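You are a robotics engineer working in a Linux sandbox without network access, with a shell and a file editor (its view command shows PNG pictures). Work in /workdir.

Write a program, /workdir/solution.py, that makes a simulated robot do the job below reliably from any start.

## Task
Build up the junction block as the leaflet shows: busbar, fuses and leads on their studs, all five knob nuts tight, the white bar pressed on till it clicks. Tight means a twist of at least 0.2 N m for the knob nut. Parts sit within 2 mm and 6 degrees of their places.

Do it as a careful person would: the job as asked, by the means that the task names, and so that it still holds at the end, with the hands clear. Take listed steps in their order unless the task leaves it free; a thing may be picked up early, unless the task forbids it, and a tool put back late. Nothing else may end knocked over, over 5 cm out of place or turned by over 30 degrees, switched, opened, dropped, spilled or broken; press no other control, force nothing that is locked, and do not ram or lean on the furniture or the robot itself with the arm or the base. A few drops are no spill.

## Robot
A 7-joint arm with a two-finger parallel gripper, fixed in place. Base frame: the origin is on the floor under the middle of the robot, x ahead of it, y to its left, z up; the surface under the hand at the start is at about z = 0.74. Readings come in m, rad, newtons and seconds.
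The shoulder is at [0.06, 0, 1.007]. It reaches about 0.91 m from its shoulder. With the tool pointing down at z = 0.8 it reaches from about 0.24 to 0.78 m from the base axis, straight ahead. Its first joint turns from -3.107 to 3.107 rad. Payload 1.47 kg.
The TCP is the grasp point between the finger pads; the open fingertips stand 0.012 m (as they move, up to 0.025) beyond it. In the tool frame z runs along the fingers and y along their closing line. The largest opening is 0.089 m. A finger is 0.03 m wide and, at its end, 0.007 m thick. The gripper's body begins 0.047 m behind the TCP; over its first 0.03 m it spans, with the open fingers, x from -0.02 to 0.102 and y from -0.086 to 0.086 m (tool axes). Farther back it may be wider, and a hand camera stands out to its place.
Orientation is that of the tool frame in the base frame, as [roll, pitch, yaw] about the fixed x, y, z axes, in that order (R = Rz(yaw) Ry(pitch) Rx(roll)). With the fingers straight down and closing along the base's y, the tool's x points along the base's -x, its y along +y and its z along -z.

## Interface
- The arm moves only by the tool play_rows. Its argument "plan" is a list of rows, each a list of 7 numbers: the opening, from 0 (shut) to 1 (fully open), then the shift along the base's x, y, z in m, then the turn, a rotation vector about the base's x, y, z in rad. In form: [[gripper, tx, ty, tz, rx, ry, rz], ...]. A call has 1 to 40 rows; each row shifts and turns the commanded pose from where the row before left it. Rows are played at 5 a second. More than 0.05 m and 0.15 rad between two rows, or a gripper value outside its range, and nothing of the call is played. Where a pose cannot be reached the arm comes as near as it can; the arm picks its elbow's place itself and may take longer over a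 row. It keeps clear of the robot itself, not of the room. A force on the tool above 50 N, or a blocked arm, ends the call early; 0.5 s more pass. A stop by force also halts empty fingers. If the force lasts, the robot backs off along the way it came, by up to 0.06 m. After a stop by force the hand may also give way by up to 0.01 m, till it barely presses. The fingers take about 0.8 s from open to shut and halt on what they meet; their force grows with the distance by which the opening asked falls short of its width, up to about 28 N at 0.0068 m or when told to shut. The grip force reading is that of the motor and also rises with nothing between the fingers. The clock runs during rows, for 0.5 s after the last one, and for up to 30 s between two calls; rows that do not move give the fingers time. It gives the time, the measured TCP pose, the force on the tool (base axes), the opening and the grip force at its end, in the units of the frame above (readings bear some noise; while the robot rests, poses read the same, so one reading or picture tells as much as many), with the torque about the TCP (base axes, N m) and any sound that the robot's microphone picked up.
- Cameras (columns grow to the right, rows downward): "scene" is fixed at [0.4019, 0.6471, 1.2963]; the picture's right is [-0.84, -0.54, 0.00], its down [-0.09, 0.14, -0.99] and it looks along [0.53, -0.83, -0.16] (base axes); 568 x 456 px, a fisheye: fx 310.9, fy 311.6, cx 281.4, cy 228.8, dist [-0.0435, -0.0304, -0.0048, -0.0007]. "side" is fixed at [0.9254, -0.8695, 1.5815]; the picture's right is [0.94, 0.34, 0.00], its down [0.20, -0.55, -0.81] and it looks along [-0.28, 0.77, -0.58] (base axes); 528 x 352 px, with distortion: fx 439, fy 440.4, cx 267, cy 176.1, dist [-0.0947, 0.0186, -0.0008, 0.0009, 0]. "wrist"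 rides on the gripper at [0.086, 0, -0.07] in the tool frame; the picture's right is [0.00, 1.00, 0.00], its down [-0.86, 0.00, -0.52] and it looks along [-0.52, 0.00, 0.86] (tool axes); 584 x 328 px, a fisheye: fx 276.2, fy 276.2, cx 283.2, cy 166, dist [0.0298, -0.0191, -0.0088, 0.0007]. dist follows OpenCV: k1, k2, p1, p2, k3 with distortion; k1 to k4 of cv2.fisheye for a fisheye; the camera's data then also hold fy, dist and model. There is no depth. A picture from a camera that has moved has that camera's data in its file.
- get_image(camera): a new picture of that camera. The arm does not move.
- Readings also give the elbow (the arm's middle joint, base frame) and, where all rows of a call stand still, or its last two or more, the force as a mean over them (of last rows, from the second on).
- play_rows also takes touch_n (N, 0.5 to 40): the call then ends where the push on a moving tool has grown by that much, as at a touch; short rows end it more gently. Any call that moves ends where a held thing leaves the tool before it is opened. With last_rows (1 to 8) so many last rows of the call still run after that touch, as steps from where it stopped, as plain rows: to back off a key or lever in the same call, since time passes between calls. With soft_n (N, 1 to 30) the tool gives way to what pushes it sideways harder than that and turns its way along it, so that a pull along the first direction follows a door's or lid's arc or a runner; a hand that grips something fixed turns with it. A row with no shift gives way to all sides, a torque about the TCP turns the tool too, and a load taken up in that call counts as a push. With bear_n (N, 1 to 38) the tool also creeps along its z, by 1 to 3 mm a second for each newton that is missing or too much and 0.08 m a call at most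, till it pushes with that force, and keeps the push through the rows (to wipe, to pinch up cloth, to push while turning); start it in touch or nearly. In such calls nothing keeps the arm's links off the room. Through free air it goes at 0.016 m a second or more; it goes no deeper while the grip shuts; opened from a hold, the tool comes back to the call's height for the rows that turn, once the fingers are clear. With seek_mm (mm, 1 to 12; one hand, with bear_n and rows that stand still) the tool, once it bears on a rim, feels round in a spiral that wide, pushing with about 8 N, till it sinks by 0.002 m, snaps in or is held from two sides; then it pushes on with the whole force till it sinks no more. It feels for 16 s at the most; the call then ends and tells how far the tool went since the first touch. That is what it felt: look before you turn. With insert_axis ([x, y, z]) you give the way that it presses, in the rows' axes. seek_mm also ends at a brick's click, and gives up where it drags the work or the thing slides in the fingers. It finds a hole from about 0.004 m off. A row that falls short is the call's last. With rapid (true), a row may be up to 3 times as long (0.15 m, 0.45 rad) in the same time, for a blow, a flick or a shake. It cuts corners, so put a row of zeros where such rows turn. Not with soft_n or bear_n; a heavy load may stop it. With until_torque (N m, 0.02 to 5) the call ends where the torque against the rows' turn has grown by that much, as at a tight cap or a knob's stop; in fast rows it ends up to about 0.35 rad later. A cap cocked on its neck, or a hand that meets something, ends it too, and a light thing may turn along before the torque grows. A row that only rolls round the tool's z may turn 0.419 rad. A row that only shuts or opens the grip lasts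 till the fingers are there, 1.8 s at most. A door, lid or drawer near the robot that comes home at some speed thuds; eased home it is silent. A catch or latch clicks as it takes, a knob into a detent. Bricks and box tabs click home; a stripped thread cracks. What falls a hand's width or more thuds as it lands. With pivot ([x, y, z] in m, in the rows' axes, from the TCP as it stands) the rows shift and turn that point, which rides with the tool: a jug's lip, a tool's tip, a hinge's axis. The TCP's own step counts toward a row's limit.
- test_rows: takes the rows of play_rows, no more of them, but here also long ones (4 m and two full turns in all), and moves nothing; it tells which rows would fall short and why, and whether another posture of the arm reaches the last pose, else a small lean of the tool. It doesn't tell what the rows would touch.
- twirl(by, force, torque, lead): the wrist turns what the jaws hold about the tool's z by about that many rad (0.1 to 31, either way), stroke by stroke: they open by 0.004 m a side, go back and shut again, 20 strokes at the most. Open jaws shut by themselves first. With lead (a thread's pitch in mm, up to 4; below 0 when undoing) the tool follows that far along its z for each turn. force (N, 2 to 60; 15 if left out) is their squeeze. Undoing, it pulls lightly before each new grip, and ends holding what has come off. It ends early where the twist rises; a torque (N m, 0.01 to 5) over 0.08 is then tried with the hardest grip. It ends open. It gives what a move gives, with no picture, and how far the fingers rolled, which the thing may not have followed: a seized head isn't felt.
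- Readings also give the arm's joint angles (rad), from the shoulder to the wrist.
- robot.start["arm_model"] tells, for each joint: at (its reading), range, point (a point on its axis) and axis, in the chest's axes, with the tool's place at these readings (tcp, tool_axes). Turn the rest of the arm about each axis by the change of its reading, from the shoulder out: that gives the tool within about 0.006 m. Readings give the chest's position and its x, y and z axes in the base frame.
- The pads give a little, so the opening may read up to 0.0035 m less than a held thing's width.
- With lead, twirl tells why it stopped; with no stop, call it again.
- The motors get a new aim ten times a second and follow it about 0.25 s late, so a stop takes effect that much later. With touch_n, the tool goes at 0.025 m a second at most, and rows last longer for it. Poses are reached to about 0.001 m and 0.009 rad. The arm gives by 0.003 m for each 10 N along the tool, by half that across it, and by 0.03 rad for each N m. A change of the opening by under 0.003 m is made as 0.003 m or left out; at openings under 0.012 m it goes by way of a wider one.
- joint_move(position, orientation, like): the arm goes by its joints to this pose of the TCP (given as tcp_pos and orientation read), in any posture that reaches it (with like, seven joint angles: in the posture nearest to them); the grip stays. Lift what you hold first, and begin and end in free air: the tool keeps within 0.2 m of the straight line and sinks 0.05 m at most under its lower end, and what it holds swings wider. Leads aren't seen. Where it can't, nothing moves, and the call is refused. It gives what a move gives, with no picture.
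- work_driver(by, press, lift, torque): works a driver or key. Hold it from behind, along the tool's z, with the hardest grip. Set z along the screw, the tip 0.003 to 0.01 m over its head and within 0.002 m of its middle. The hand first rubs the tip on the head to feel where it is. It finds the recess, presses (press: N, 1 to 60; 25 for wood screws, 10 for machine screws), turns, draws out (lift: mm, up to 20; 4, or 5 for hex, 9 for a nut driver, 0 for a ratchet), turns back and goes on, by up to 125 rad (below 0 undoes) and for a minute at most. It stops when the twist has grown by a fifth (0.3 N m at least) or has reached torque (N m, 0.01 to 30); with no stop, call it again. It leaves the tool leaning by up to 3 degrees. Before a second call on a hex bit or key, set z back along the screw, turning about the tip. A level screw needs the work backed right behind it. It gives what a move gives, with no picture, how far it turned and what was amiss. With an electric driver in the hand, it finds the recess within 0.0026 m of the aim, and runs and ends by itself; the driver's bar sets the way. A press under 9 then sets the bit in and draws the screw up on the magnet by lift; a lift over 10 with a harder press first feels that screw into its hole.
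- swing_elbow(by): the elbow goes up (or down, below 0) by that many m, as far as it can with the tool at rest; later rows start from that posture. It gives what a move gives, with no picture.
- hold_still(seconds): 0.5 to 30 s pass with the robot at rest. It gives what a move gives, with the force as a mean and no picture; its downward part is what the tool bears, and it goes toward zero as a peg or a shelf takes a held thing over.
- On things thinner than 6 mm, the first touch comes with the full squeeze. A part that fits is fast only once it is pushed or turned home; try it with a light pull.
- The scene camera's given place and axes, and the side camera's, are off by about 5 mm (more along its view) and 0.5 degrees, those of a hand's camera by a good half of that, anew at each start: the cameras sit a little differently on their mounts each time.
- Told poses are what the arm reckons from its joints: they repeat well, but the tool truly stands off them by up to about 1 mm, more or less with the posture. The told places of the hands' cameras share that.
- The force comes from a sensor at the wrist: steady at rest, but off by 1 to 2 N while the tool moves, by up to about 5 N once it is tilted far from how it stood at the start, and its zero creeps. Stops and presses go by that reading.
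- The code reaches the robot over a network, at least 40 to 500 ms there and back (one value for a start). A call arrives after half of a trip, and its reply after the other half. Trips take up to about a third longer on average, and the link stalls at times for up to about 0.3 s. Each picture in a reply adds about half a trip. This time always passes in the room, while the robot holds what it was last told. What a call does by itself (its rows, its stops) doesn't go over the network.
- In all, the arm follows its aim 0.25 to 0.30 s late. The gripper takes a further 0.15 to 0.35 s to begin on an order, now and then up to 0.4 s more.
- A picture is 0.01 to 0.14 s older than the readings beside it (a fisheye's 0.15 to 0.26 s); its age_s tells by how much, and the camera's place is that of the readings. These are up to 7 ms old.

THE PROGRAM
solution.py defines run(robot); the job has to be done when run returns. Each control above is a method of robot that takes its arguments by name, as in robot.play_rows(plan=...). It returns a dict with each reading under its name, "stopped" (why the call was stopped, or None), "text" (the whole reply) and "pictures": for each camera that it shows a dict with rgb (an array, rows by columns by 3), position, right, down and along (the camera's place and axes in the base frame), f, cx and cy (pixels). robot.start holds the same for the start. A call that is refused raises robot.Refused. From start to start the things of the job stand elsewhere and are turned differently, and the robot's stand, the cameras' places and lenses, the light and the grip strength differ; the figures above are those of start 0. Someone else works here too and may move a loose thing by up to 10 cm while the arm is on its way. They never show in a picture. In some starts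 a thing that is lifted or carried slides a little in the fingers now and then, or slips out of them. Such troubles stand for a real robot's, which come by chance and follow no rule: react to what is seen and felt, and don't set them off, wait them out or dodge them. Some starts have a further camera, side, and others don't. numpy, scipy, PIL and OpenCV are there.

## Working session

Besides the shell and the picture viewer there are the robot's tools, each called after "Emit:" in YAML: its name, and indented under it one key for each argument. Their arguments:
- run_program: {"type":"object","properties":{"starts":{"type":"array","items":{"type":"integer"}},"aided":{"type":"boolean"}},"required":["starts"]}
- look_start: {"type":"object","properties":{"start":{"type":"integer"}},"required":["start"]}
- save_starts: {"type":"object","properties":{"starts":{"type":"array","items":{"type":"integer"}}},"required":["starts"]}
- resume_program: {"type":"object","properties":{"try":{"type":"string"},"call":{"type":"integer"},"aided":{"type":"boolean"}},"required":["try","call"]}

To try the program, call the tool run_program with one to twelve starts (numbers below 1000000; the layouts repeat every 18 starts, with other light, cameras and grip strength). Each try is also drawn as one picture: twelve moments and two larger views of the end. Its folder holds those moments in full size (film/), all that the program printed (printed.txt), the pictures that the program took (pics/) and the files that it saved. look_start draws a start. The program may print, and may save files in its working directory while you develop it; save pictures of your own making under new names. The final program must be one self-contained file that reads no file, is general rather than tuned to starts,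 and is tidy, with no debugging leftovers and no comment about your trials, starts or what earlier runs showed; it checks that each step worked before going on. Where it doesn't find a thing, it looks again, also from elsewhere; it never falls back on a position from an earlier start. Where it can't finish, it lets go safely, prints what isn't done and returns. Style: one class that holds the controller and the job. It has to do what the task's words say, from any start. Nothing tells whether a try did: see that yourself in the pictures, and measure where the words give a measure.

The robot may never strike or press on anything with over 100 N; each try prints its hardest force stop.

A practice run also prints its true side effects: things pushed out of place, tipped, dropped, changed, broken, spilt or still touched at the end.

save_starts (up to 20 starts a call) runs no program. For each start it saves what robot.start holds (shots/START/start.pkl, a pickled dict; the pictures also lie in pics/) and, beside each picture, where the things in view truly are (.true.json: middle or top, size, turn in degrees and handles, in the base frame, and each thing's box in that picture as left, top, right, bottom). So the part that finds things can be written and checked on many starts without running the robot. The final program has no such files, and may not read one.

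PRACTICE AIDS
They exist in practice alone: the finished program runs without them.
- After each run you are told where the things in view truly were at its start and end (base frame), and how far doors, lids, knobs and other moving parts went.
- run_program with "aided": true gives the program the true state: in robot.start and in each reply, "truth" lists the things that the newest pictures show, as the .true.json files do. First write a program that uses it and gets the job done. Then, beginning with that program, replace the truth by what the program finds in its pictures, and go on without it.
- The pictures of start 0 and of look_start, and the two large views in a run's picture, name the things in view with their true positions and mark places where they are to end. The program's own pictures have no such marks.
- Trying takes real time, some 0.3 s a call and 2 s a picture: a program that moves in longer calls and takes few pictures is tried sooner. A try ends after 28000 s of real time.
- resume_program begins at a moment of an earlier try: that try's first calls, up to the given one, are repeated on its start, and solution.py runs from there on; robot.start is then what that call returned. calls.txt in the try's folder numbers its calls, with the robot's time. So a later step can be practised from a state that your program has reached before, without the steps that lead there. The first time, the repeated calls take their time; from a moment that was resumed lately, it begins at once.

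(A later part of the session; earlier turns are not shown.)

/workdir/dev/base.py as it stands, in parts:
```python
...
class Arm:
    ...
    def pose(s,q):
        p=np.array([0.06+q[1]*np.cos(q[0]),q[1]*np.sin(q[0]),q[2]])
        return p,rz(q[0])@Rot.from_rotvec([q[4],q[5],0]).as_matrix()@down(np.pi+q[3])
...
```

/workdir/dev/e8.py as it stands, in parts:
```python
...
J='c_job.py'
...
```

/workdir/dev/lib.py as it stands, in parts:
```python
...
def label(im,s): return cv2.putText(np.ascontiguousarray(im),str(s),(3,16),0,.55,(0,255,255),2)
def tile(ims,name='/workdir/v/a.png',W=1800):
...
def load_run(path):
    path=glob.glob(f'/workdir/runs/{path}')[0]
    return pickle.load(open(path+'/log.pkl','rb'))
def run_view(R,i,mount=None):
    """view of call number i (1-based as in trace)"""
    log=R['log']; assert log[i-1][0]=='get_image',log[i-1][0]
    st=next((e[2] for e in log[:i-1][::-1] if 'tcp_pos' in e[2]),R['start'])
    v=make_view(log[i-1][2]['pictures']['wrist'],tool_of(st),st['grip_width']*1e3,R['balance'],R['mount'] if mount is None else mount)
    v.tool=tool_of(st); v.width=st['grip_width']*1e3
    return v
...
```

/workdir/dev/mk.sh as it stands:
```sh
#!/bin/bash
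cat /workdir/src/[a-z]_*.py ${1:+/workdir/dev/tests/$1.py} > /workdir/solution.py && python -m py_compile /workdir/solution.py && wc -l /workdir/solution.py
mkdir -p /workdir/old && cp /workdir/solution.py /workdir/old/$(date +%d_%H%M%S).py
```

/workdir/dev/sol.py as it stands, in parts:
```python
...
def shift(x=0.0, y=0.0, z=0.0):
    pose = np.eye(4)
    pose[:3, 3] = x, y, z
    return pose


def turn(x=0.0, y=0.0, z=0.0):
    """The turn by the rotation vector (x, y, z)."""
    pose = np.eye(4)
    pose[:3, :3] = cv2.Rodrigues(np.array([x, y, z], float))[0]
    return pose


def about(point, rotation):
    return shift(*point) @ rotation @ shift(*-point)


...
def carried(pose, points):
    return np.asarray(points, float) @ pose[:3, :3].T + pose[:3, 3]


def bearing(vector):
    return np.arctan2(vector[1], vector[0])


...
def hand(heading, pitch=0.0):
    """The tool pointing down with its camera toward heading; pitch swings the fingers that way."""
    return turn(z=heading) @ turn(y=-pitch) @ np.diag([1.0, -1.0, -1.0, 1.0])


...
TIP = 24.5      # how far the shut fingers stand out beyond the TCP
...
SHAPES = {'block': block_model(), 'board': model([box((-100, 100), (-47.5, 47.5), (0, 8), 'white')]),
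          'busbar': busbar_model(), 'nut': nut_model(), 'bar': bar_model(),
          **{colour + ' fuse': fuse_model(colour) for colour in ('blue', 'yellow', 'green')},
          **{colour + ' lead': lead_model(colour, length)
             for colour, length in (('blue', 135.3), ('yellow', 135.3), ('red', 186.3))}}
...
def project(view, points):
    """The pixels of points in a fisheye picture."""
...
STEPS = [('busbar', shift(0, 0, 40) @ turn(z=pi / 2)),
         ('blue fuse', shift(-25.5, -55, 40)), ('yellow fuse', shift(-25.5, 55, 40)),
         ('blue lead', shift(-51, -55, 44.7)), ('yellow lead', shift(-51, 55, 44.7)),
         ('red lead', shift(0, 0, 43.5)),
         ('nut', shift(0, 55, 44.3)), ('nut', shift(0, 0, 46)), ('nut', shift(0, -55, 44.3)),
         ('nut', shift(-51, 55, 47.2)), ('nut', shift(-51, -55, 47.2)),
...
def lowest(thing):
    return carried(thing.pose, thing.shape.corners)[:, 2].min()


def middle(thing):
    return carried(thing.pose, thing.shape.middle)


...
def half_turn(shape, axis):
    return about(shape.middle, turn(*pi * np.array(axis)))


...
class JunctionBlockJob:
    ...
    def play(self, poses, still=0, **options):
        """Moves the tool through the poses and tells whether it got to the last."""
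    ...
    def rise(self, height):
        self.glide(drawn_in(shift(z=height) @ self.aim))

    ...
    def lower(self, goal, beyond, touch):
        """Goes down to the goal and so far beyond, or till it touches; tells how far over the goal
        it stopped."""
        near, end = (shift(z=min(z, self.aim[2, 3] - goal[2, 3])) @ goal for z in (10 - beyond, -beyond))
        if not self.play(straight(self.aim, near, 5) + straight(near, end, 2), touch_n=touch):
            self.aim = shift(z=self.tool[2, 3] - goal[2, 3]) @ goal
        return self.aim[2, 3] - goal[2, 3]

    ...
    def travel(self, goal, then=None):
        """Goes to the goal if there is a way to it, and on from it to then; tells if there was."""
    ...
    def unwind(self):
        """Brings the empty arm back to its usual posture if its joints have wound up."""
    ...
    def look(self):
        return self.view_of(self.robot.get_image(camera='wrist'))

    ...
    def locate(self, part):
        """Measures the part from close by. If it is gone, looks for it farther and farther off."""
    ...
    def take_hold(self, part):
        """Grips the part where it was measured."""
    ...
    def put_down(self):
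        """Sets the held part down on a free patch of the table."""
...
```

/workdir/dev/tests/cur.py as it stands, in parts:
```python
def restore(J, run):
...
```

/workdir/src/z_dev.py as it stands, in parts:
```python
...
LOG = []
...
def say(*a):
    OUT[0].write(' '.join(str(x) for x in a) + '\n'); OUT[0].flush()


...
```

```bash
cd /workdir; grep -E 'TELL|!!|Error|identify' runs/039_start104/trace.txt | sed -E 's/sup .*TRUE//' | cut -c1-150
```

```text
#9 t=1310 identify bar at [409.8 249.5 806. ] yaw 90 tilt 0.0 list -0  [0.2 0.5 0. ] tilt 180
24 TELL (np.True_, 15, 3, 2, 5, array([397., 451., 758.])) ([0.397, 0.451, 0.747], 180)
#33 t=1354 identify bar at [396.6 451.  747. ] yaw -156 tilt 0.0 list 0  [ 0.4 -0.   0. ] tilt 180
48 TELL (np.True_, 15, 3, 2, 5, array([396., 449., 758.])) ([0.397, 0.45, 0.747], 180)
#57 t=1392 identify bar at [396.6 450.1 747. ] yaw -142 tilt 0.0 list 0  [ 0.4 -0.1  0. ] tilt 180
72 TELL (np.True_, 25, 2, 2, 5, array([396., 450., 758.])) ([0.379, 0.472, 0.747], 180)
#81 t=1431 identify bar at [378.6 471.2 747. ] yaw -142 tilt 0.0 list -0  [ 0.4  0.8 -0. ] tilt 180
96 TELL (np.True_, 25, 2, 2, 5, array([378., 462., 757.])) ([0.362, 0.483, 0.747], 180)
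#105 t=1469 identify bar at [361.4 482.6 747. ] yaw -139 tilt 0.0 list -0  [ 0.6  0.4 -0. ] tilt 180
120 TELL (np.True_, 10, 4, 2, 5, array([369., 491., 758.])) ([0.365, 0.497, 0.747], 180)
#129 t=1507 identify bar at [364.9 496.4 747. ] yaw -136 tilt 0.0 list -0  [0.1 0.6 0. ] tilt 180
144 TELL (np.True_, 10, 4, 2, 5, array([378., 485., 758.])) ([0.375, 0.487, 0.747], 180)
#153 t=1545 identify bar at [375.1 487.2 747. ] yaw -138 tilt 0.0 list -0  [-0.1 -0.2 -0. ] tilt 180
#163 t=1560 !! play_rows stopped in row 5: the held thing left the tool; the commanded pose is now the measured one [] [0.3821, 0.4803, 0.8226] 0.0
    raise RuntimeError(f'a move ended early ({self.reply["stopped"] or "out of reach"})')
RuntimeError: a move ended early (stopped in row 5: the held thing left the tool; the commanded pose is now the measured one)
```

```bash
cd /workdir/dev; cat > t46.py <<'EOF'
from lib import *
R=load_run('036_start104')
ims=[]
for i in (509,512,515,528,531,534,553,556,559):
    v=run_view(R,i); t=min((t for t in R['trace'] if t[1]=='identify' and t[0]>=i-3),key=lambda t:t[0])
    uv=project(v,carried(t[3],SHAPES['bar'].corners)); lo=np.maximum(uv.min(0)-8,0).astype(int); hi=(uv.max(0)+8).astype(int)
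    im=v.image[lo[1]:hi[1],lo[0]:hi[0],::-1]
    if im.shape[0]>im.shape[1]: im=np.rot90(im)
    s=min(3.2,880/im.shape[1])
    ims.append(label(cv2.resize((255*(im.clip(0,300)/300)**1.6).astype(np.uint8),None,fx=s,fy=s,interpolation=cv2.INTER_CUBIC),i))
tile(ims)
EOF
python t46.py
```

```text
(no output)
```

View /workdir/v/a.png

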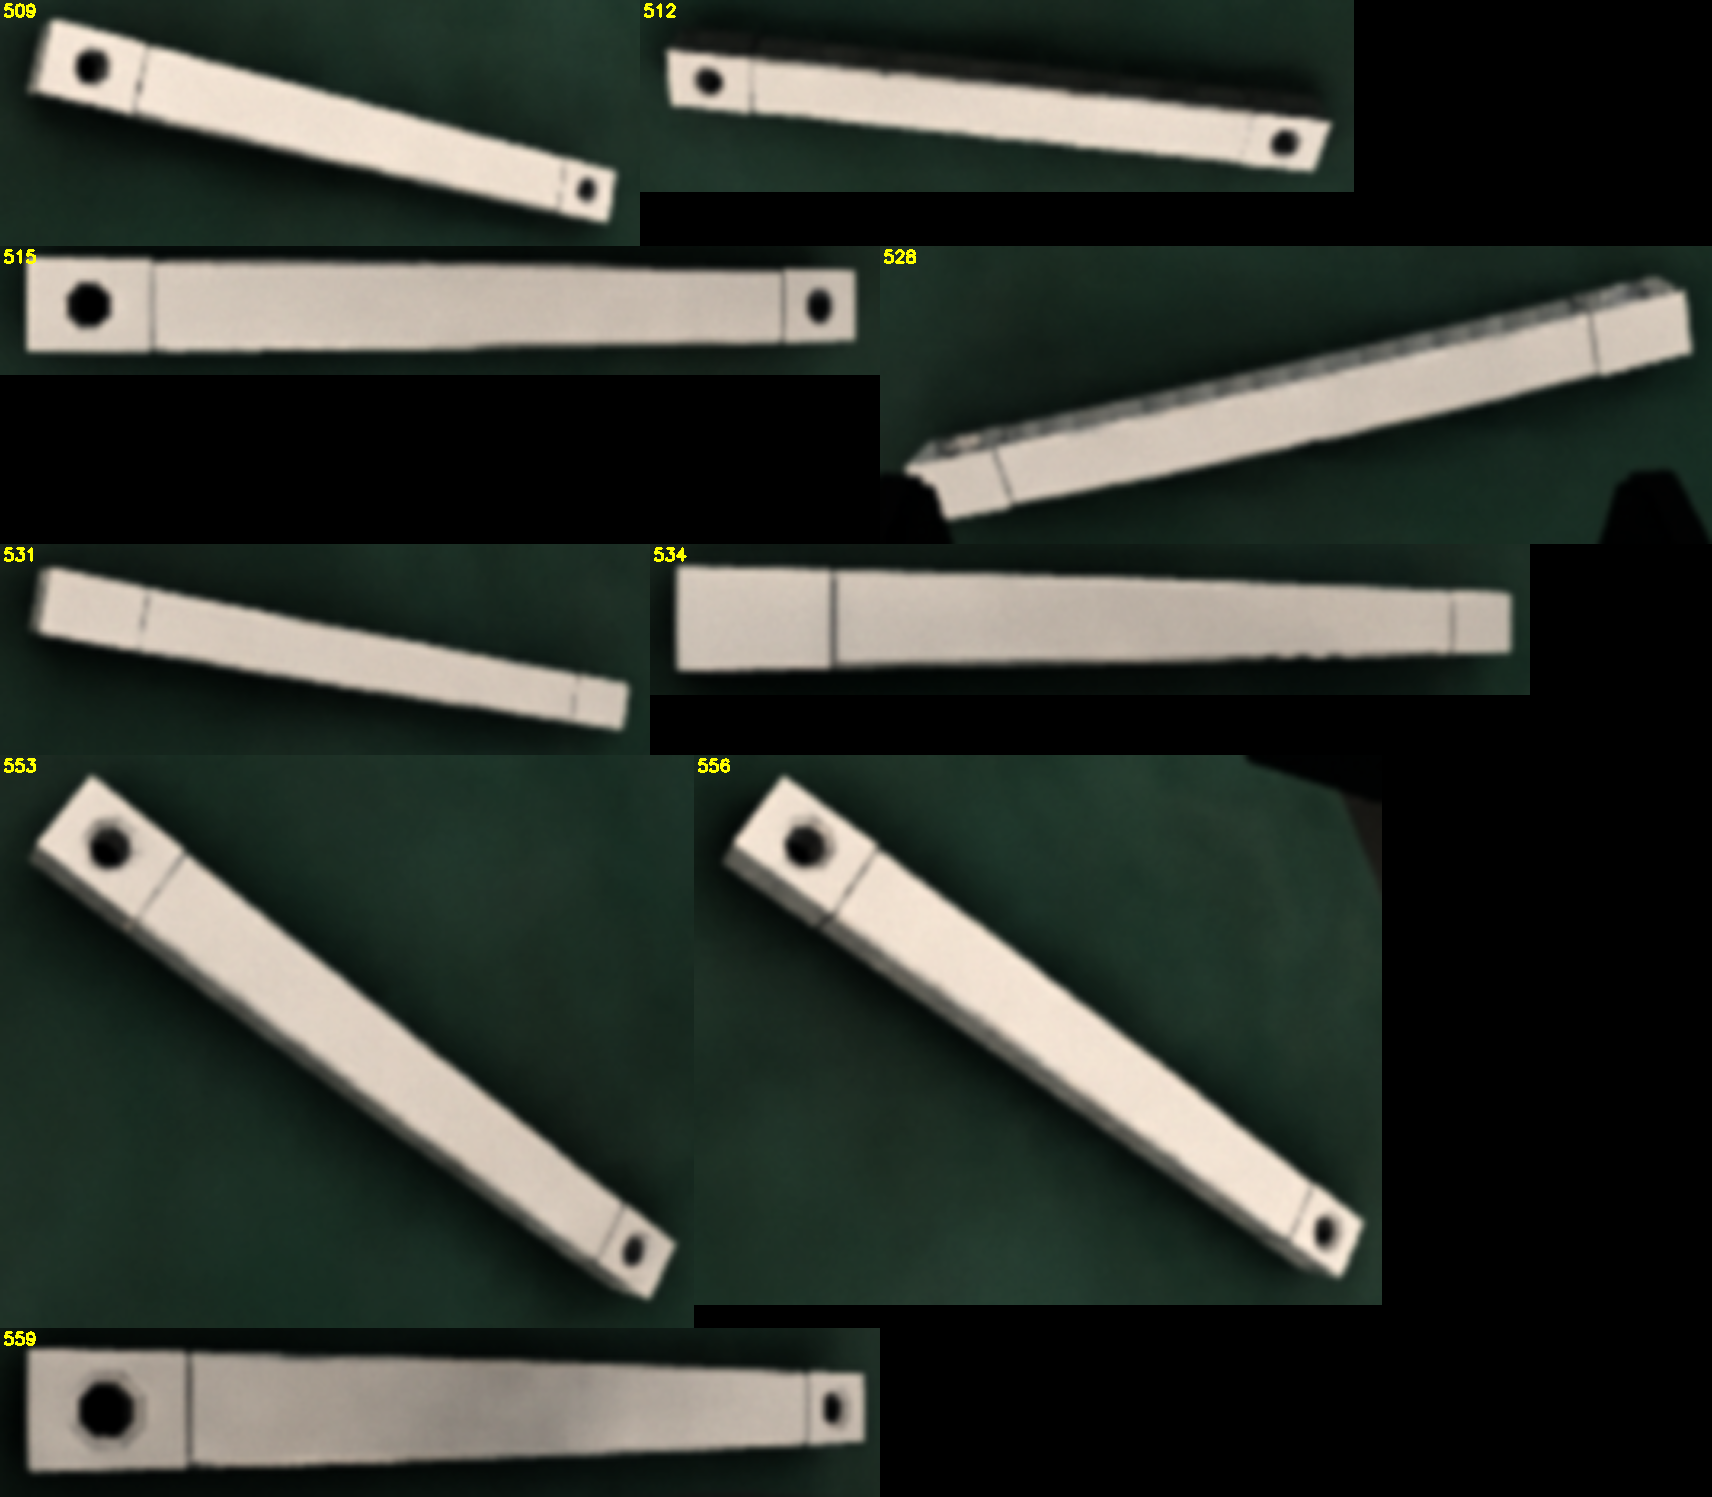

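```bash
cd /workdir/dev; cat tests/common.txt > tests/cur.py; cat >> tests/cur.py <<'EOF'


def tell(J, tag):
    J.look(); t = [x for x in LOG[-1][2]['truth'] if 'clamp' in x['name']]
    say(len(LOG), 'TELL', tag, t and (t[0]['centre'], t[0]['tilt']))


def tip_over(self, bar, below, lift, sign):
    heading = bearing(bar.pose[:, 0]) + sign * pi / 2
    frame = shift(*middle(bar)[:2], lowest(bar)) @ turn(z=heading)
    half, _, height = carried(inv(frame) @ bar.pose, bar.shape.corners).max(0)
    touch = np.array([-2 * half, 0, height - below])
    path = [touch - (4, 0, 0)] + [carried(turn(y=a), touch) for a in np.linspace(0, 1.2, 9)]
    path = [(x, y, touch[2] + lift * (z - touch[2])) for x, y, z in path]
    for roll in (0, pi):
        tools = [frame @ shift(half - 15, 0, TIP) @ shift(*p) @ hand(roll) for p in path]
        self.opening = 30
        if all(map(in_reach, tools)) and self.travel(shift(z=35) @ tools[0], tools[0]):
            self.lower(tools[0], 0, 3)
            self.play(tools[1:], touch_n=6)
            self.rise(35)
            bar.pose = about(middle(bar), frame @ turn(y=pi / 2) @ inv(frame) @ shift(*frame[:3, 3]) @ shift(*-carried(frame @ turn(y=pi / 2) @ inv(frame), frame[:3, 3]) )) @ bar.pose if False else frame @ about(np.array([half, 0, 0]), turn(y=pi / 2)) @ inv(frame) @ bar.pose
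            return True


def script(J):
    restore(J, '036_start104')
    bar = next(t for t in J.things if t.name == 'bar')
    bar.pose, bar.setbacks = J.block.pose @ STEPS[-1][1] @ half_turn(bar.shape, (1, 0, 0)), 1
    J.to_do = STEPS[-1:]
    J.locate(bar); bar.pose = J.block.pose @ STEPS[-1][1]; J.take_hold(bar); J.rise(35); J.put_down()
    for k, (below, lift) in enumerate([(4, 1), (4, 1), (2, 0), (2, 0), (3, 0.6), (3, 0.6), (6, 1), (6, 1), (3, 1), (3, 1)]):
        J.unwind(); J.locate(bar)
        tip_over(J, bar, below, lift, 1 if k % 4 < 2 else -1); tell(J, (below, lift))
EOF
./mk.sh cur
```

```text
1695 /workdir/solution.py
```

Emit:
resume_program:
  try: "036_start104"
  call: 590
  aided: true

```text
start 104: the program ran to its end; ended at 1585 s after 174 calls; force stops 0; side effects: none; picture: runs/040_start104/film.png
truly, at the start (base frame, m): copper busbar middle [0.511, -0.028, 0.759], turned -95.0 degrees; yellow strip fuse middle [0.601, 0.08, 0.747], turned -151.0 degrees; blue strip fuse middle [0.411, -0.201, 0.747], turned -149.0 degrees; red battery lead middle [0.456, 0.48, 0.746], turned -89.0 degrees; yellow battery lead middle [0.393, 0.391, 0.746], turned -93.0 degrees; blue battery lead middle [0.601, 0.546, 0.746], turned -73.0 degrees; knob nut middle [0.703, 0.006, 0.754], turned 44.0 degrees; knob nut middle [0.643, 0.312, 0.754], turned 70.0 degrees; knob nut middle [0.626, 0.188, 0.754], turned 62.0 degrees; knob nut middle [0.361, -0.116, 0.754], turned -154.0 degrees; knob nut middle [0.497, 0.072, 0.762], turned 151.0 degrees; white clamp bar middle [0.369, 0.653, 0.747], turned 10.0 degrees
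truly, at the end (base frame, m): copper busbar middle [0.546, 0.25, 0.781], turned 90.0 degrees; yellow strip fuse middle [0.52, 0.305, 0.787], turned -89.0 degrees; blue strip fuse middle [0.52, 0.194, 0.787], turned -90.0 degrees; red battery lead middle [0.458, 0.25, 0.789], turned -90.0 degrees; yellow battery lead middle [0.432, 0.305, 0.791], turned -90.0 degrees; blue battery lead middle [0.432, 0.195, 0.791], turned -90.0 degrees; knob nut middle [0.495, 0.305, 0.801], turned -51.0 degrees; knob nut middle [0.545, 0.25, 0.8], turned 94.0 degrees; knob nut middle [0.545, 0.305, 0.798], turned 157.0 degrees; knob nut middle [0.495, 0.195, 0.801], turned -66.0 degrees; knob nut middle [0.545, 0.195, 0.798], turned -112.0 degrees; white clamp bar middle [0.401, 0.468, 0.747], turned 175.0 degrees; leaflet middle [0.802, 0.263, 0.873], turned -90.0 degrees
```

```bash
cd /workdir; grep -E 'TELL|!!|Error|identify' runs/040_start104/trace.txt | sed -E 's/sup .*TRUE//' | cut -c1-150
```

```text
#9 t=1309 identify bar at [409.7 249.6 806. ] yaw 90 tilt 0.0 list -0  [0.3 0.4 0. ] tilt 180
#31 t=1345 identify bar at [398.8 445.9 747. ] yaw 175 tilt 0.0 list 0  [  11.2 -195.9   59. ] tilt 180
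38 TELL (4, 1) []
#47 t=1373 identify bar at [398.8 441.6 747. ] yaw 175 tilt 0.0 list -0  [  11.2 -191.6   59. ] tilt 180
53 TELL (4, 1) ([0.399, 0.437, 0.747], 180)
#62 t=1398 identify bar at [398.3 436.9 747. ] yaw 175 tilt 0.0 list 0  [0.7 0.1 0. ] tilt 180
68 TELL (2, 0) []
#77 t=1421 identify bar at [400.2 458.1 747. ] yaw 175 tilt 0.0 list 0  [ -1.2 -21.1   0. ] tilt 180
83 TELL (2, 0) ([0.402, 0.48, 0.747], 180)
#92 t=1444 identify bar at [401.9 479.4 747. ] yaw 175 tilt 0.0 list 0  [0.1 0.6 0. ] tilt 180
98 TELL (3, 0.6) []
#107 t=1470 identify bar at [401.3 471.5 747. ] yaw 175 tilt 0.0 list 0  [0.7 8.5 0. ] tilt 180
113 TELL (3, 0.6) []
#122 t=1496 identify bar at [401.  468.3 747. ] yaw 175 tilt 0.0 list 0  [ 1.  11.7  0. ] tilt 180
128 TELL (6, 1) ([0.402, 0.474, 0.747], 180)
#137 t=1518 identify bar at [401.7 473.  747. ] yaw 175 tilt 0.0 list 0  [0.3 1.  0. ] tilt 180
143 TELL (6, 1) []
#152 t=1542 identify bar at [402.6 477.8 747. ] yaw 175 tilt 0.0 list 0  [-0.6 -3.8  0. ] tilt 180
158 TELL (3, 1) ([0.402, 0.473, 0.747], 180)
#167 t=1570 identify bar at [401.6 472.5 747. ] yaw 175 tilt 0.0 list 0  [0.4 0.5 0. ] tilt 180
173 TELL (3, 1) ([0.401, 0.468, 0.747], 180)
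```

```bash
cd /workdir; ls; wc -l src/*.py; cat dev/mk.sh; ls runs 2>/dev/null | tail -20
```

```text
__pycache__
dev
old
pics
runs
shots
solution.py
src
start0
v
  261 src/a_geometry.py
  246 src/b_vision.py
 1034 src/c_job.py
   93 src/z_dev.py
 1634 total
#!/bin/bash
cat /workdir/src/[a-z]_*.py ${1:+/workdir/dev/tests/$1.py} > /workdir/solution.py && python -m py_compile /workdir/solution.py && wc -l /workdir/solution.py
mkdir -p /workdir/old && cp /workdir/solution.py /workdir/old/$(date +%d_%H%M%S).py
035_start96
035_start97
035_start98
035_start99
036_start100
036_start101
036_start102
036_start103
036_start104
036_start105
036_start106
036_start107
036_start108
036_start109
036_start110
036_start111
037_start104
038_start104
039_start104
040_start104
```

```bash
cd /workdir; cat src/a_geometry.py
```

```text
"""Builds up the junction block: busbar, two fuses, three leads, five knob nuts, white bar.

Everything is found with the wrist camera, by comparing its pictures with solid models of the
things on the table. Lengths are in mm, angles in rad, and poses are 4 x 4 matrices.
"""
from collections import Counter
from itertools import islice, product
from types import SimpleNamespace as Record

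import cv2
import numpy as np
from numpy import pi
from numpy.linalg import inv, norm
from scipy.spatial import cKDTree

# ---------------------------------------------------------------------------------------- poses


def shift(x=0.0, y=0.0, z=0.0):
    pose = np.eye(4)
    pose[:3, 3] = x, y, z
    return pose


def turn(x=0.0, y=0.0, z=0.0):
    """The turn by the rotation vector (x, y, z)."""
    pose = np.eye(4)
    pose[:3, :3] = cv2.Rodrigues(np.array([x, y, z], float))[0]
    return pose


def about(point, rotation):
    return shift(*point) @ rotation @ shift(*-point)


def rotation_vector(pose):
    return cv2.Rodrigues(np.ascontiguousarray(pose[:3, :3]))[0].ravel()


def carried(pose, points):
    return np.asarray(points, float) @ pose[:3, :3].T + pose[:3, 3]


def bearing(vector):
    return np.arctan2(vector[1], vector[0])


def wrapped(angle):
    return (angle + pi) % (2 * pi) - pi


def tilt(pose):
    """The angle between the pose's z axis and the vertical."""
    return np.arccos(np.clip(pose[2, 2], -1, 1))


def list_angle(pose):
    """How far the pose is rolled about its own x axis from upright."""
    return np.arctan2(pose[2, 1], pose[2, 2])


def hand(heading, pitch=0.0):
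    """The tool pointing down with its camera toward heading; pitch swings the fingers that way."""
    return turn(z=heading) @ turn(y=-pitch) @ np.diag([1.0, -1.0, -1.0, 1.0])


# --------------------------------------------------------------------------------------- solids

# How each material may look in a picture that is balanced to make the mat look like MAT.
MAT = (70, 98, 84)
GREYS = [(12, 12, 12), (30, 31, 31), (52, 53, 55), (85, 85, 87), (130, 132, 134), (185, 188, 192),
         (240, 240, 240)]
LOOKS = {
    'mat': [MAT, (40, 58, 49), (105, 135, 120)],
    'black': GREYS[:3],
    'slate': GREYS[:4],
    'white': GREYS[3:],
    'steel': GREYS[2:],
    'yellow': [(200, 190, 60), (130, 118, 30), (235, 230, 120)],
    'blue': [(43, 70, 155), (25, 40, 90), (90, 120, 190)],
    'red': [(175, 58, 55), (100, 25, 22)],
    'green': [(45, 112, 64), (55, 160, 85), (105, 175, 125)],
    'copper': [(126, 65, 29), (215, 140, 80), (70, 40, 18)],
    'brass': [(150, 115, 45), (66, 50, 20), (130, 118, 30), (70, 40, 18)],
}
MATERIALS = [*LOOKS, 'any']
SAMPLES = sorted({rgb for looks in LOOKS.values() for rgb in looks})
SAMPLE_USE = np.array([[rgb in looks for looks in LOOKS.values()] for rgb in SAMPLES], np.float32)


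def prism(bottom, top, material):
    """The convex solid between two polygons. With the material None it is a hole."""
    bottom, top = np.array(bottom, float), np.array(top, float)
    n = len(bottom)
    i, j = np.arange(n), np.roll(np.arange(n), -1)
    corners = np.vstack([bottom, top])
    normals = np.vstack([np.cross(bottom[j] - bottom, top - bottom)]
                        + [np.cross(end[1] - end[0], end[2] - end[1]) for end in (bottom, top)])
    on_face = np.vstack([bottom, bottom[:1], top[:1]])
    outward = np.sign(((on_face - corners.mean(0)) * normals).sum(1))
    normals *= (outward / norm(normals, axis=1))[:, None]
    return Record(
        corners=corners, material=material,
        planes=np.c_[normals, -(normals * on_face).sum(1)],
        edges=np.vstack([np.c_[i, j], np.c_[i + n, j + n], np.c_[j, j + n]]),
        edge_faces=np.vstack([np.c_[i, np.full(n, n)], np.c_[i, np.full(n, n + 1)], np.c_[i, j]]))


def box(xs, ys, zs, material, inset=(0, 0)):
    """A box whose bottom and top may be drawn in all round."""
    (x0, x1), (y0, y1) = sorted(xs), sorted(ys)
    return prism(*[[(x0 + c, y0 + c, z), (x1 - c, y0 + c, z), (x1 - c, y1 - c, z),
                    (x0 + c, y1 - c, z)] for z, c in zip(zs, inset)], material)


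def bevelled_box(xs, ys, zs, material, bevel):
    return [box(xs, ys, (zs[0], zs[1] - bevel), material),
            box(xs, ys, (zs[1] - bevel, zs[1]), material, (0, bevel))]


def ring(radius, sides):
    angles = np.arange(sides) * 2 * pi / sides
    return radius * np.c_[np.cos(angles), np.sin(angles)]


def post(x, y, zs, radius, material, top_radius=None):
    """An upright cylinder or cone."""
    return prism(*[np.c_[ring(r, 24) + (x, y), np.full(24, z)]
                   for z, r in zip(zs, (radius, top_radius or radius))], material)


def rod(xs, z, radius, material, sides=24):
    """A cylinder along x."""
    return prism(*[np.c_[np.full(sides, x), ring(radius, sides) + (0, z)] for x in xs], material)


def between(a, b, spacing):
    """Evenly spread points on the lines from the points a to the points b."""
    count = int(np.ceil(np.max(norm(b - a, axis=-1)) / spacing))
    return (a + np.multiply.outer((np.arange(count) + 0.5) / count, b - a)).reshape(-1, 3)


def model(solids, spacing=3.0):
    """A shape: its solids, points on their edges for the camera and on their skin for the hand."""
    marks, skin = [], []
    for solid in solids:
        for (a, b), faces in zip(solid.corners[solid.edges], solid.planes[solid.edge_faces]):
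            sharp = faces[0, :3] @ faces[1, :3] < 0.75
            if sharp or solid.material:
                marks += [[*point, *(b - a) / norm(b - a), *faces.ravel(), sharp,
                           solid.material is None] for point in between(a, b, spacing / 2)]
        if solid.material:
            ends = np.array(np.split(solid.corners, 2)).swapaxes(0, 1)
            rims = np.vstack([ends, between(ends, np.roll(ends, 1, 0), spacing).reshape(-1, 2, 3)])
            skin += [rims.reshape(-1, 3), between(rims, rims.mean(0), 2 * spacing),
                     between(rims[:, 0], rims[:, 1], spacing)]
    skin = np.vstack(skin)
    skin = skin[np.unique((skin / spacing * 1.5).round(), axis=0, return_index=True)[1]]
    corners = np.vstack([solid.corners for solid in solids if solid.material])
    low, high = corners.min(0), corners.max(0)
    return Record(solids=solids, marks=np.array(marks), skin=skin, corners=corners, low=low,
                  high=high, middle=(low + high) / 2, radius=norm(high - low) / 2)


# --------------------------------------------------------------------------------------- things

DECK = 30.0
STUDS = [(0, 55, 40), (0, 0, 40), (0, -55, 40), (-51, 55, 43), (-51, -55, 43)]


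def block_model():
    """The origin lies on the table under the middle rear stud; x points away from the cradle."""
    solids = [box((-153.6, 32.6), (-107.7, 107.7), (0, 7.6), 'white'),
              *bevelled_box((-73, 22.6), (-88, 88), (7.6, DECK), 'slate', 3),
              box((-144, -73), (-88, 88), (7.6, 20.6), 'slate'),
              box((-144, -128), (-88, 88), (20.6, 44.2), 'slate')]
    for x, y, seat in STUDS:
        solids += [post(x, y, (DECK, seat), 11, 'slate'),
                   post(x, y, (seat, seat + 13.2), 4, 'steel')]
    for side in (1, -1):
        solids += [box((-144, -128), (side * a, side * b), (44.2, 59), 'slate')
                   for a, b in ((7.25, 47.75), (62.25, 88))]
        solids += [post(-136, side * 77, (59, 66.2), 3.6, 'steel'),
                   post(-136, side * 77, (66.2, 70), 3.6, 'steel', 2)]
        solids += [post(x, side * 101.5, (7.6, 10.5), 3.5, 'slate') for x in (-147, 25.8)]
    return model(solids, 4.0)


def busbar_model():
    return model([box((-67, 67), (-10, 10), (0, 3), 'copper')]
                 + [post(x, 0, (0, 3), 4.5, None) for x in (-55, 0, 55)])


def fuse_model(colour):
    solids = bevelled_box((-14, 14), (-9.5, 9.5), (0, 13.6), colour, 1.5)
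    for side in (1, -1):
        solids += [box((side * 14, side * 20.7), (-7, 7), (3, 4.1), 'steel'),
                   post(side * 25.5, 0, (3, 4.1), 8.5, 'steel'),
                   post(side * 25.5, 0, (3, 4.1), 4.4, None)]
    return model(solids)


def lead_model(colour, length):
    """The origin lies under the middle of the ring; the cable runs along -x."""
    wedge = [[(x, -half, low), (x, half, low), (x, half, high), (x, -half, high)]
             for x, half, low, high in ((-12.5, 6.5, 0, 2.4), (-18, 3.2, 0.8, 11.8))]
    return model([post(0, 0, (0, 2.4), 9, 'steel'), post(0, 0, (0, 2.4), 4.35, None),
                  box((-12.5, -6.2), (-6.5, 6.5), (0, 2.4), 'steel'), prism(*wedge, 'steel'),
                  rod((-29.5, -18), 6.3, 6.3, 'steel', 6), rod((-51.7, -29.5), 6.3, 6.5, 'black'),
                  rod((16.5 - length, -51.7), 6.3, 6.3, colour),
                  rod((5.7 - length, 16.5 - length), 6.3, 6.3, 'white'),
                  rod((-length, 5.7 - length), 6.3, 6.3, colour)])


def nut_model():
    return model([post(0, 0, (0, 4.8), 7.8, 'brass'), post(0, 0, (4.8, 15.8), 7.9, 'black', 8.9),
                  post(0, 0, (15.8, 26.3), 13.45, 'black'),
                  post(0, 0, (26.3, 27.5), 13.45, 'black', 12.4)])


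def bar_model():
    return model([box((-88, 88), (-8, 8), (0, 14), 'white')]
                 + [post(x, 0, (0, 14), 3.9, None) for x in (-77, 77)])


def leaflet_model(material):
    """The origin lies in the middle of the foot of the printed face, which leans toward +x. The
    skin stands off, the more the higher, to keep the arm well away."""
    section = [(0, 0), (193, 0), (160, 265)]
    shape = model([prism(*[[(x, y, z) for x, z in section] for y in (-210, 210)], material)], 8.0)
    shape.skin += shape.skin[:, 2:] * (shape.skin * (0, 1 / 2500, 0) + (-0.1, 0, 0.06))
    return shape


TIP = 24.5      # how far the shut fingers stand out beyond the TCP
FULL_OPENING = 88.8


def tip_length(opening):
    return np.interp(opening, [31, 53, 70, 89], [TIP, 22.5, 18.7, 12.6])


def finger_boxes(opening):
    """Low and high corners of the boxes that make up the finger on the tool's +y side."""
    return np.array([[(-half, opening / 2, -47), (half, opening / 2 + thick, tip_length(opening) - back)]
                     for half, thick, back in ((15, 7, 0), (15, 12.5, 13), (19, 22, 36), (20, 45, 52))])


def body_boxes(opening):
    """The same for the rest of the hand, with its camera."""
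    half = 58 + 0.32 * opening
    return np.array([[(-20, 0, -77), (102, half, -47)], [(-45, 0, -130), (120, half, -77)],
                     [(-45, 0, -280), (45, 50, -130)]])


SHAPES = {'block': block_model(), 'board': model([box((-100, 100), (-47.5, 47.5), (0, 8), 'white')]),
          'busbar': busbar_model(), 'nut': nut_model(), 'bar': bar_model(),
          **{colour + ' fuse': fuse_model(colour) for colour in ('blue', 'yellow', 'green')},
          **{colour + ' lead': lead_model(colour, length)
             for colour, length in (('blue', 135.3), ('yellow', 135.3), ('red', 186.3))}}
```

```bash
cd /workdir; cat src/b_vision.py
```

```text
# --------------------------------------------------------------------------------------- vision


def project(view, points):
    """The pixels of points in a fisheye picture."""
    x, y, z = np.moveaxis(carried(inv(view.camera), points), -1, 0)
    across = np.hypot(x, y) + 1e-9
    angle = np.minimum(np.arctan2(across, z), 1.25)
    scale = angle * np.polyval([*view.dist[::-1], 1], angle * angle) / across
    return np.stack([x * scale, y * scale], -1) * view.focal + view.centre


def in_picture(view, pixels):
    size = np.array(view.image.shape[1::-1])
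    return (((pixels > 2) & (pixels < size - 3)).all(-1)
            & (norm((pixels - view.centre) / view.focal, axis=-1) < 1.0))


def sampled(view, pixels):
    return cv2.remap(view.image, pixels.astype(np.float32), None, cv2.INTER_CUBIC)


def material_odds(rgb):
    """For each pixel, how well it goes with each of the MATERIALS, from 0 to 1."""
    def features(colours):
        r, g, b = np.moveaxis(np.log(np.maximum(colours, 0, dtype=np.float32) + 10), -1, 0)
        return np.stack([r - g, b - g, (r + g + b) * 0.15], -1)

    seen, known = features(rgb), features(np.array(SAMPLES, np.float32))
    nearness = (2 * seen @ known.T - (known * known).sum(1)) / 0.012
    odds = np.exp(nearness - nearness.max(-1, keepdims=True))
    odds = odds @ SAMPLE_USE / odds.sum(-1, keepdims=True)
    return np.dstack([odds, np.ones_like(odds[..., 0])])


def grid(centre, half, step):
    """A level square of cells, on which pictures and models are compared."""
    count = 2 * int(half / step) + 1
    return Record(corner=np.array(centre[:2]) - count // 2 * step, z=centre[2], step=step,
                  count=count)


def paint(area, eye, things, ground=-1):
    """The material that the things show in each cell of the area, as seen from the eye."""
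    canvas = np.full((area.count, area.count), ground, np.int16)
    solids = [(carried(thing.pose, solid.corners), solid)
              for thing in things for solid in thing.shape.solids if solid.material]
    ceiling = eye[2] - 10
    for corners, solid in sorted(solids, key=lambda entry: entry[0][:, 2].max()):
        below = corners[:, 2] < ceiling
        if not below.all():
            a, b = np.moveaxis(corners[solid.edges[np.ptp(1 * below[solid.edges], 1) > 0]], 1, 0)
            corners = np.vstack([corners[below],
                                 a + (b - a) * (ceiling - a[:, 2:]) / (b - a)[:, 2:]])
        if below.any():
            flat = eye[:2] + (corners - eye)[:, :2] * (area.z - eye[2]) / (corners - eye)[:, 2:]
            cells = ((flat - area.corner) / area.step * 16).round().astype(np.int32)
            cv2.fillConvexPoly(canvas, cv2.convexHull(cells), MATERIALS.index(solid.material),
                               shift=4)
    return canvas


def evidence(view, area, known):
    """How much better each material explains each cell than the known things do, how well it
    goes with the cell at all, and how sharply the cell is seen."""
    x, y = np.meshgrid(*(area.corner[:, None] + np.arange(area.count) * area.step))
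    points, eye = np.dstack([x, y, np.full_like(x, area.z)]), view.camera[:3, 3]
    pixels = project(view, points)
    odds = material_odds(sampled(view, pixels))
    expected = paint(area, eye, known, MATERIALS.index('any'))
    gain = odds - np.take_along_axis(odds, expected[..., None], 2)
    seen = in_picture(view, pixels) & (paint(area, eye, [view.fingers]) < 0)
    sharpness = seen * (eye[2] - area.z) / norm(points - eye, axis=2) ** 3
    return gain, odds, sharpness.astype(np.float32)


def mosaic(views, area, known):
    """The gain and the odds of several views, merged, by the material's name."""
    total, weight = np.zeros((2, area.count, area.count, len(MATERIALS)), np.float32), 0
    for view in views:
        gain, odds, sharpness = evidence(view, area, known)
        total, weight = total + np.stack([gain, odds]) * sharpness[..., None], weight + sharpness
    return [dict(zip(MATERIALS, np.moveaxis(layers, 2, 0) / np.maximum(weight, 1e-12)))
            for layers in total]


def blobs(area, mask, width):
    """The outlines of the patches of a mask that are at least so wide, the largest first."""
    kernel = cv2.getStructuringElement(cv2.MORPH_ELLIPSE, (int(width / area.step) | 1,) * 2)
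    mask = cv2.morphologyEx(mask.astype(np.uint8), cv2.MORPH_CLOSE, np.ones((3, 3)))
    mask = cv2.morphologyEx(mask, cv2.MORPH_OPEN, kernel)
    found = cv2.findContours(mask, cv2.RETR_EXTERNAL, cv2.CHAIN_APPROX_NONE)[0]
    return [(outline[:, 0] * area.step + area.corner).astype(np.float32)
            for outline in sorted(found, key=cv2.contourArea, reverse=True)]


def match(shape, poses, span, step, views, known):
    """Slides the shape, in each of the poses, up to span over the table, and returns the place that
    explains the views best: its pose, its score, the part of its silhouette that is news and the
    part that has the right colour."""
    slack = int(span / step)
    centre = np.mean([carried(pose, shape.middle) for pose in poses], 0)
    inner = grid(centre, 1.4 * shape.radius + 15, step)
    outer = grid(centre, (inner.count // 2 + slack + 0.5) * step, step)
    layers = []
    for view in views:
        if in_picture(view, project(view, carried(poses[0], shape.corners))).any():
            gain, odds, sharpness = evidence(view, outer, known)
            weight = (sharpness > 0) * sharpness.max()
            layers.append((view.camera[:3, 3], gain * weight[..., None], odds, weight))
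    results = []
    for pose in poses if layers else []:
        scores, stamps = np.zeros((2 * slack + 1,) * 2), []
        for eye, gain, _, _ in layers:
            stamps.append(paint(inner, eye, [Record(shape=shape, pose=pose)]))
            for material in np.unique(stamps[-1])[1:]:
                stamp = np.uint8(stamps[-1] == material)
                x, y, w, h = cv2.boundingRect(stamp)
                scores += cv2.matchTemplate(
                    gain[y:y + h + 2 * slack, x:x + w + 2 * slack, material].astype(np.float32),
                    np.float32(stamp[y:y + h, x:x + w]), cv2.TM_CCORR)
        row, column = np.unravel_index(scores.argmax(), scores.shape)
        size, right = 1e-12, 0
        for (_, _, odds, weight), stamp in zip(layers, stamps):
            y, x = np.nonzero(stamp >= 0)
            size += weight[y + row, x + column].sum()
            right += weight[y + row, x + column] @ odds[y + row, x + column, stamp[y, x]]
        results.append(Record(pose=shift((column - slack) * step, (row - slack) * step) @ pose,
                              score=scores.max() * step ** 2, news=scores.max() / size,
                              right=right / size))
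    return sorted(results, key=lambda result: -result.score)


def hidden(points, eye, things):
    """Which points the things hide from the eye."""
    def crossing(solid):
        start, slope = local @ solid.planes[:, :3].T + solid.planes[:, 3], ray @ solid.planes[:, :3].T
        reach = -start / np.where(abs(slope) < 1e-9, 1e-9, slope)
        return (np.where(slope < 0, reach, 0).max(1).clip(0),
                np.where(slope >= 0, reach, length[:, None]).min(1))

    result, length = np.zeros(len(points), bool), norm(eye - points, axis=1)
    for thing in things:
        local = carried(inv(thing.pose), points)
        ray = (carried(inv(thing.pose), eye) - local) / length[:, None]
        along = ((thing.shape.middle - local) * ray).sum(1).clip(0)
        if norm(local + ray * along[:, None] - thing.shape.middle, axis=1).min() > thing.shape.radius:
            continue
        holes = [crossing(solid) for solid in thing.shape.solids if not solid.material]
        for enter, leave in (crossing(solid) for solid in thing.shape.solids if solid.material):
            blocked = leave - enter > 0.2
            for opens, closes in holes:
                blocked &= (opens - enter > 0.2) | (leave - closes > 0.2)
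            result |= blocked
    return result


def visible_marks(view, thing, known):
    """The points on the thing's edges that show in the view, and the edges' directions."""
    marks, eye = thing.shape.marks, view.camera[:3, 3]
    first, second = (marks[:, 6:14].reshape(-1, 2, 4) @ (inv(thing.pose) @ [*eye, 1]) > 0).T
    marks = marks[(first != second) | (marks[:, 14] > 0) & (first | (marks[:, 15] > 0))]
    marks = marks[in_picture(view, project(view, carried(thing.pose, marks[:, :3])))]
    if len(marks):
        marks = marks[~hidden(carried(thing.pose, marks[:, :3]), eye, [thing, view.fingers, *known])]
    return marks[:, :6]


def edge_offsets(view, pixels, normals, search):
    """How far along the normals the picture's edges lie from the pixels, and how clear they are."""
    steps = np.arange(-search - 1, search + 1.01, 0.5)
    lines = pixels[:, None] + steps[:, None] * normals[:, None]
    sideways = normals[:, None, ::-1] * [-1, 1]
    profile = np.mean([sampled(view, lines + side * sideways) for side in (-1, 0, 1)], 0).clip(0)
    slope, light_slope = (norm(p[:, 2:] - p[:, :-2], axis=2) for p in (profile, profile ** 2.2))
    peaks = (slope[:, 1:-1] >= slope[:, :-2]) & (slope[:, 1:-1] > slope[:, 2:])
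    merit = peaks * slope[:, 1:-1] * np.exp(-0.7 * (steps[2:-2] / search) ** 2)
    row, best = np.arange(len(pixels)), merit.argmax(1) + 1
    strength = slope[row, best] * (merit.max(1) > 0)
    # Blur acts on light, not on pixel values, so the edge lies where the light changes fastest.
    for _ in range(2):
        best += light_slope[row[:, None], best[:, None] + [-1, 0, 1]].argmax(1) - 1
        best = best.clip(1, slope.shape[1] - 2)
    before, at, after = (light_slope[row, best + k] for k in (-1, 0, 1))
    fraction = 0.25 * (before - after) / np.minimum(before - 2 * at + after, -1e-6)
    return steps[best + 1] + fraction.clip(-0.3, 0.3), np.minimum(strength / 15, 1) * (strength > 4)


def fit_edges(shape, pose, views, known, freedom, axes=None, mount_freedom=(1e-6,) * 6,
              searches=(4, 3, 2, 1.5)):
    """Moves the shape till its edges lie on those in the views. The freedoms tell how far it may
    be off along and about the axes, and how far the camera may be off on its mount. Returns the
    pose, the correction of the mount and the part of the edges that was found."""
    axes = shift(*carried(pose, shape.middle)) if axes is None else axes
    stiffness = 1 / np.r_[freedom, mount_freedom] ** 2
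    sights = [(view, visible_marks(view, Record(shape=shape, pose=pose), known)) for view in views]
    sights = [(view, marks) for view, marks in sights if len(marks)]
    state, fit = np.zeros(12), Record(pose=pose, mount=np.eye(4), support=0.0)
    for search in searches if sights else []:
        rows = []
        for view, marks in sights:
            view = Record(**{**vars(view), 'camera': view.camera @ fit.mount})
            points = carried(fit.pose, marks[:, :3])
            pixels = project(view, points)
            motion = np.dstack([project(view, points + 0.1 * axis) - pixels for axis in np.eye(3)]) * 10
            normals = np.einsum('nij,nj->ni', motion, marks[:, 3:] @ fit.pose[:3, :3].T)[:, ::-1] * [-1, 1]
            normals /= norm(normals, axis=1, keepdims=True) + 1e-12
            pull = np.einsum('ni,nij->nj', normals, motion)
            levers = [sign * part @ frame[:3, :3] for frame, sign in ((axes, 1), (view.camera, -1))
                      for part in (pull, np.cross(points - frame[:3, 3], pull))]
            rows.append(np.column_stack([*levers, *edge_offsets(view, pixels, normals, search)]))
        rows = np.vstack(rows)
        lever, offsets, clarity, change = rows[:, :12], rows[:, 12], rows[:, 13], np.zeros(12)
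        for _ in range(6):
            weight = clarity / (1 + ((offsets - lever @ change) / (0.3 * search)) ** 2) ** 2
            change = np.linalg.solve(lever.T @ (lever * weight[:, None]) + np.diag(stiffness),
                                     lever.T @ (weight * offsets) - stiffness * state)
        state += change
        fit = Record(pose=axes @ shift(*state[:3]) @ turn(*state[3:6]) @ inv(axes) @ pose,
                     mount=shift(*state[6:9]) @ turn(*state[9:]),
                     support=np.mean(clarity * (abs(offsets - lever @ change) < 0.7)))
    return fit


def make_view(picture, tool, opening, balance, mount):
    """A picture with its camera, and the fingers that stand in its way."""
    camera = np.eye(4)
    camera[:3] = np.c_[picture['right'], picture['down'], picture['along'],
                       1000 * np.array(picture['position'])]
    solids = [box(corners[:, 0], side * corners[:, 1], corners[:, 2], 'any')
              for corners in finger_boxes(opening + 1) for side in (1, -1)]
    fingers = Record(pose=tool, shape=Record(solids=solids, middle=np.zeros(3), radius=150))
    return Record(image=cv2.GaussianBlur(np.float32(picture['rgb']), (0, 0), 0.5) * balance,
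                  camera=camera @ mount, fingers=fingers, dist=picture['dist'],
                  focal=np.array([picture['f'], picture['fy']]),
                  centre=np.array([picture['cx'], picture['cy']]))


def colour_balance(views):
    """The gains for red, green and blue that make the mat look like MAT."""
    pixels = np.vstack([view.image[::4, ::4].reshape(-1, 3) for view in views])
    red, green, blue = pixels.T
    greenish = (green > 1.15 * red) & (green > 0.95 * blue) & (green > 35)
    return np.float32(MAT / np.median(pixels[greenish], 0))
```

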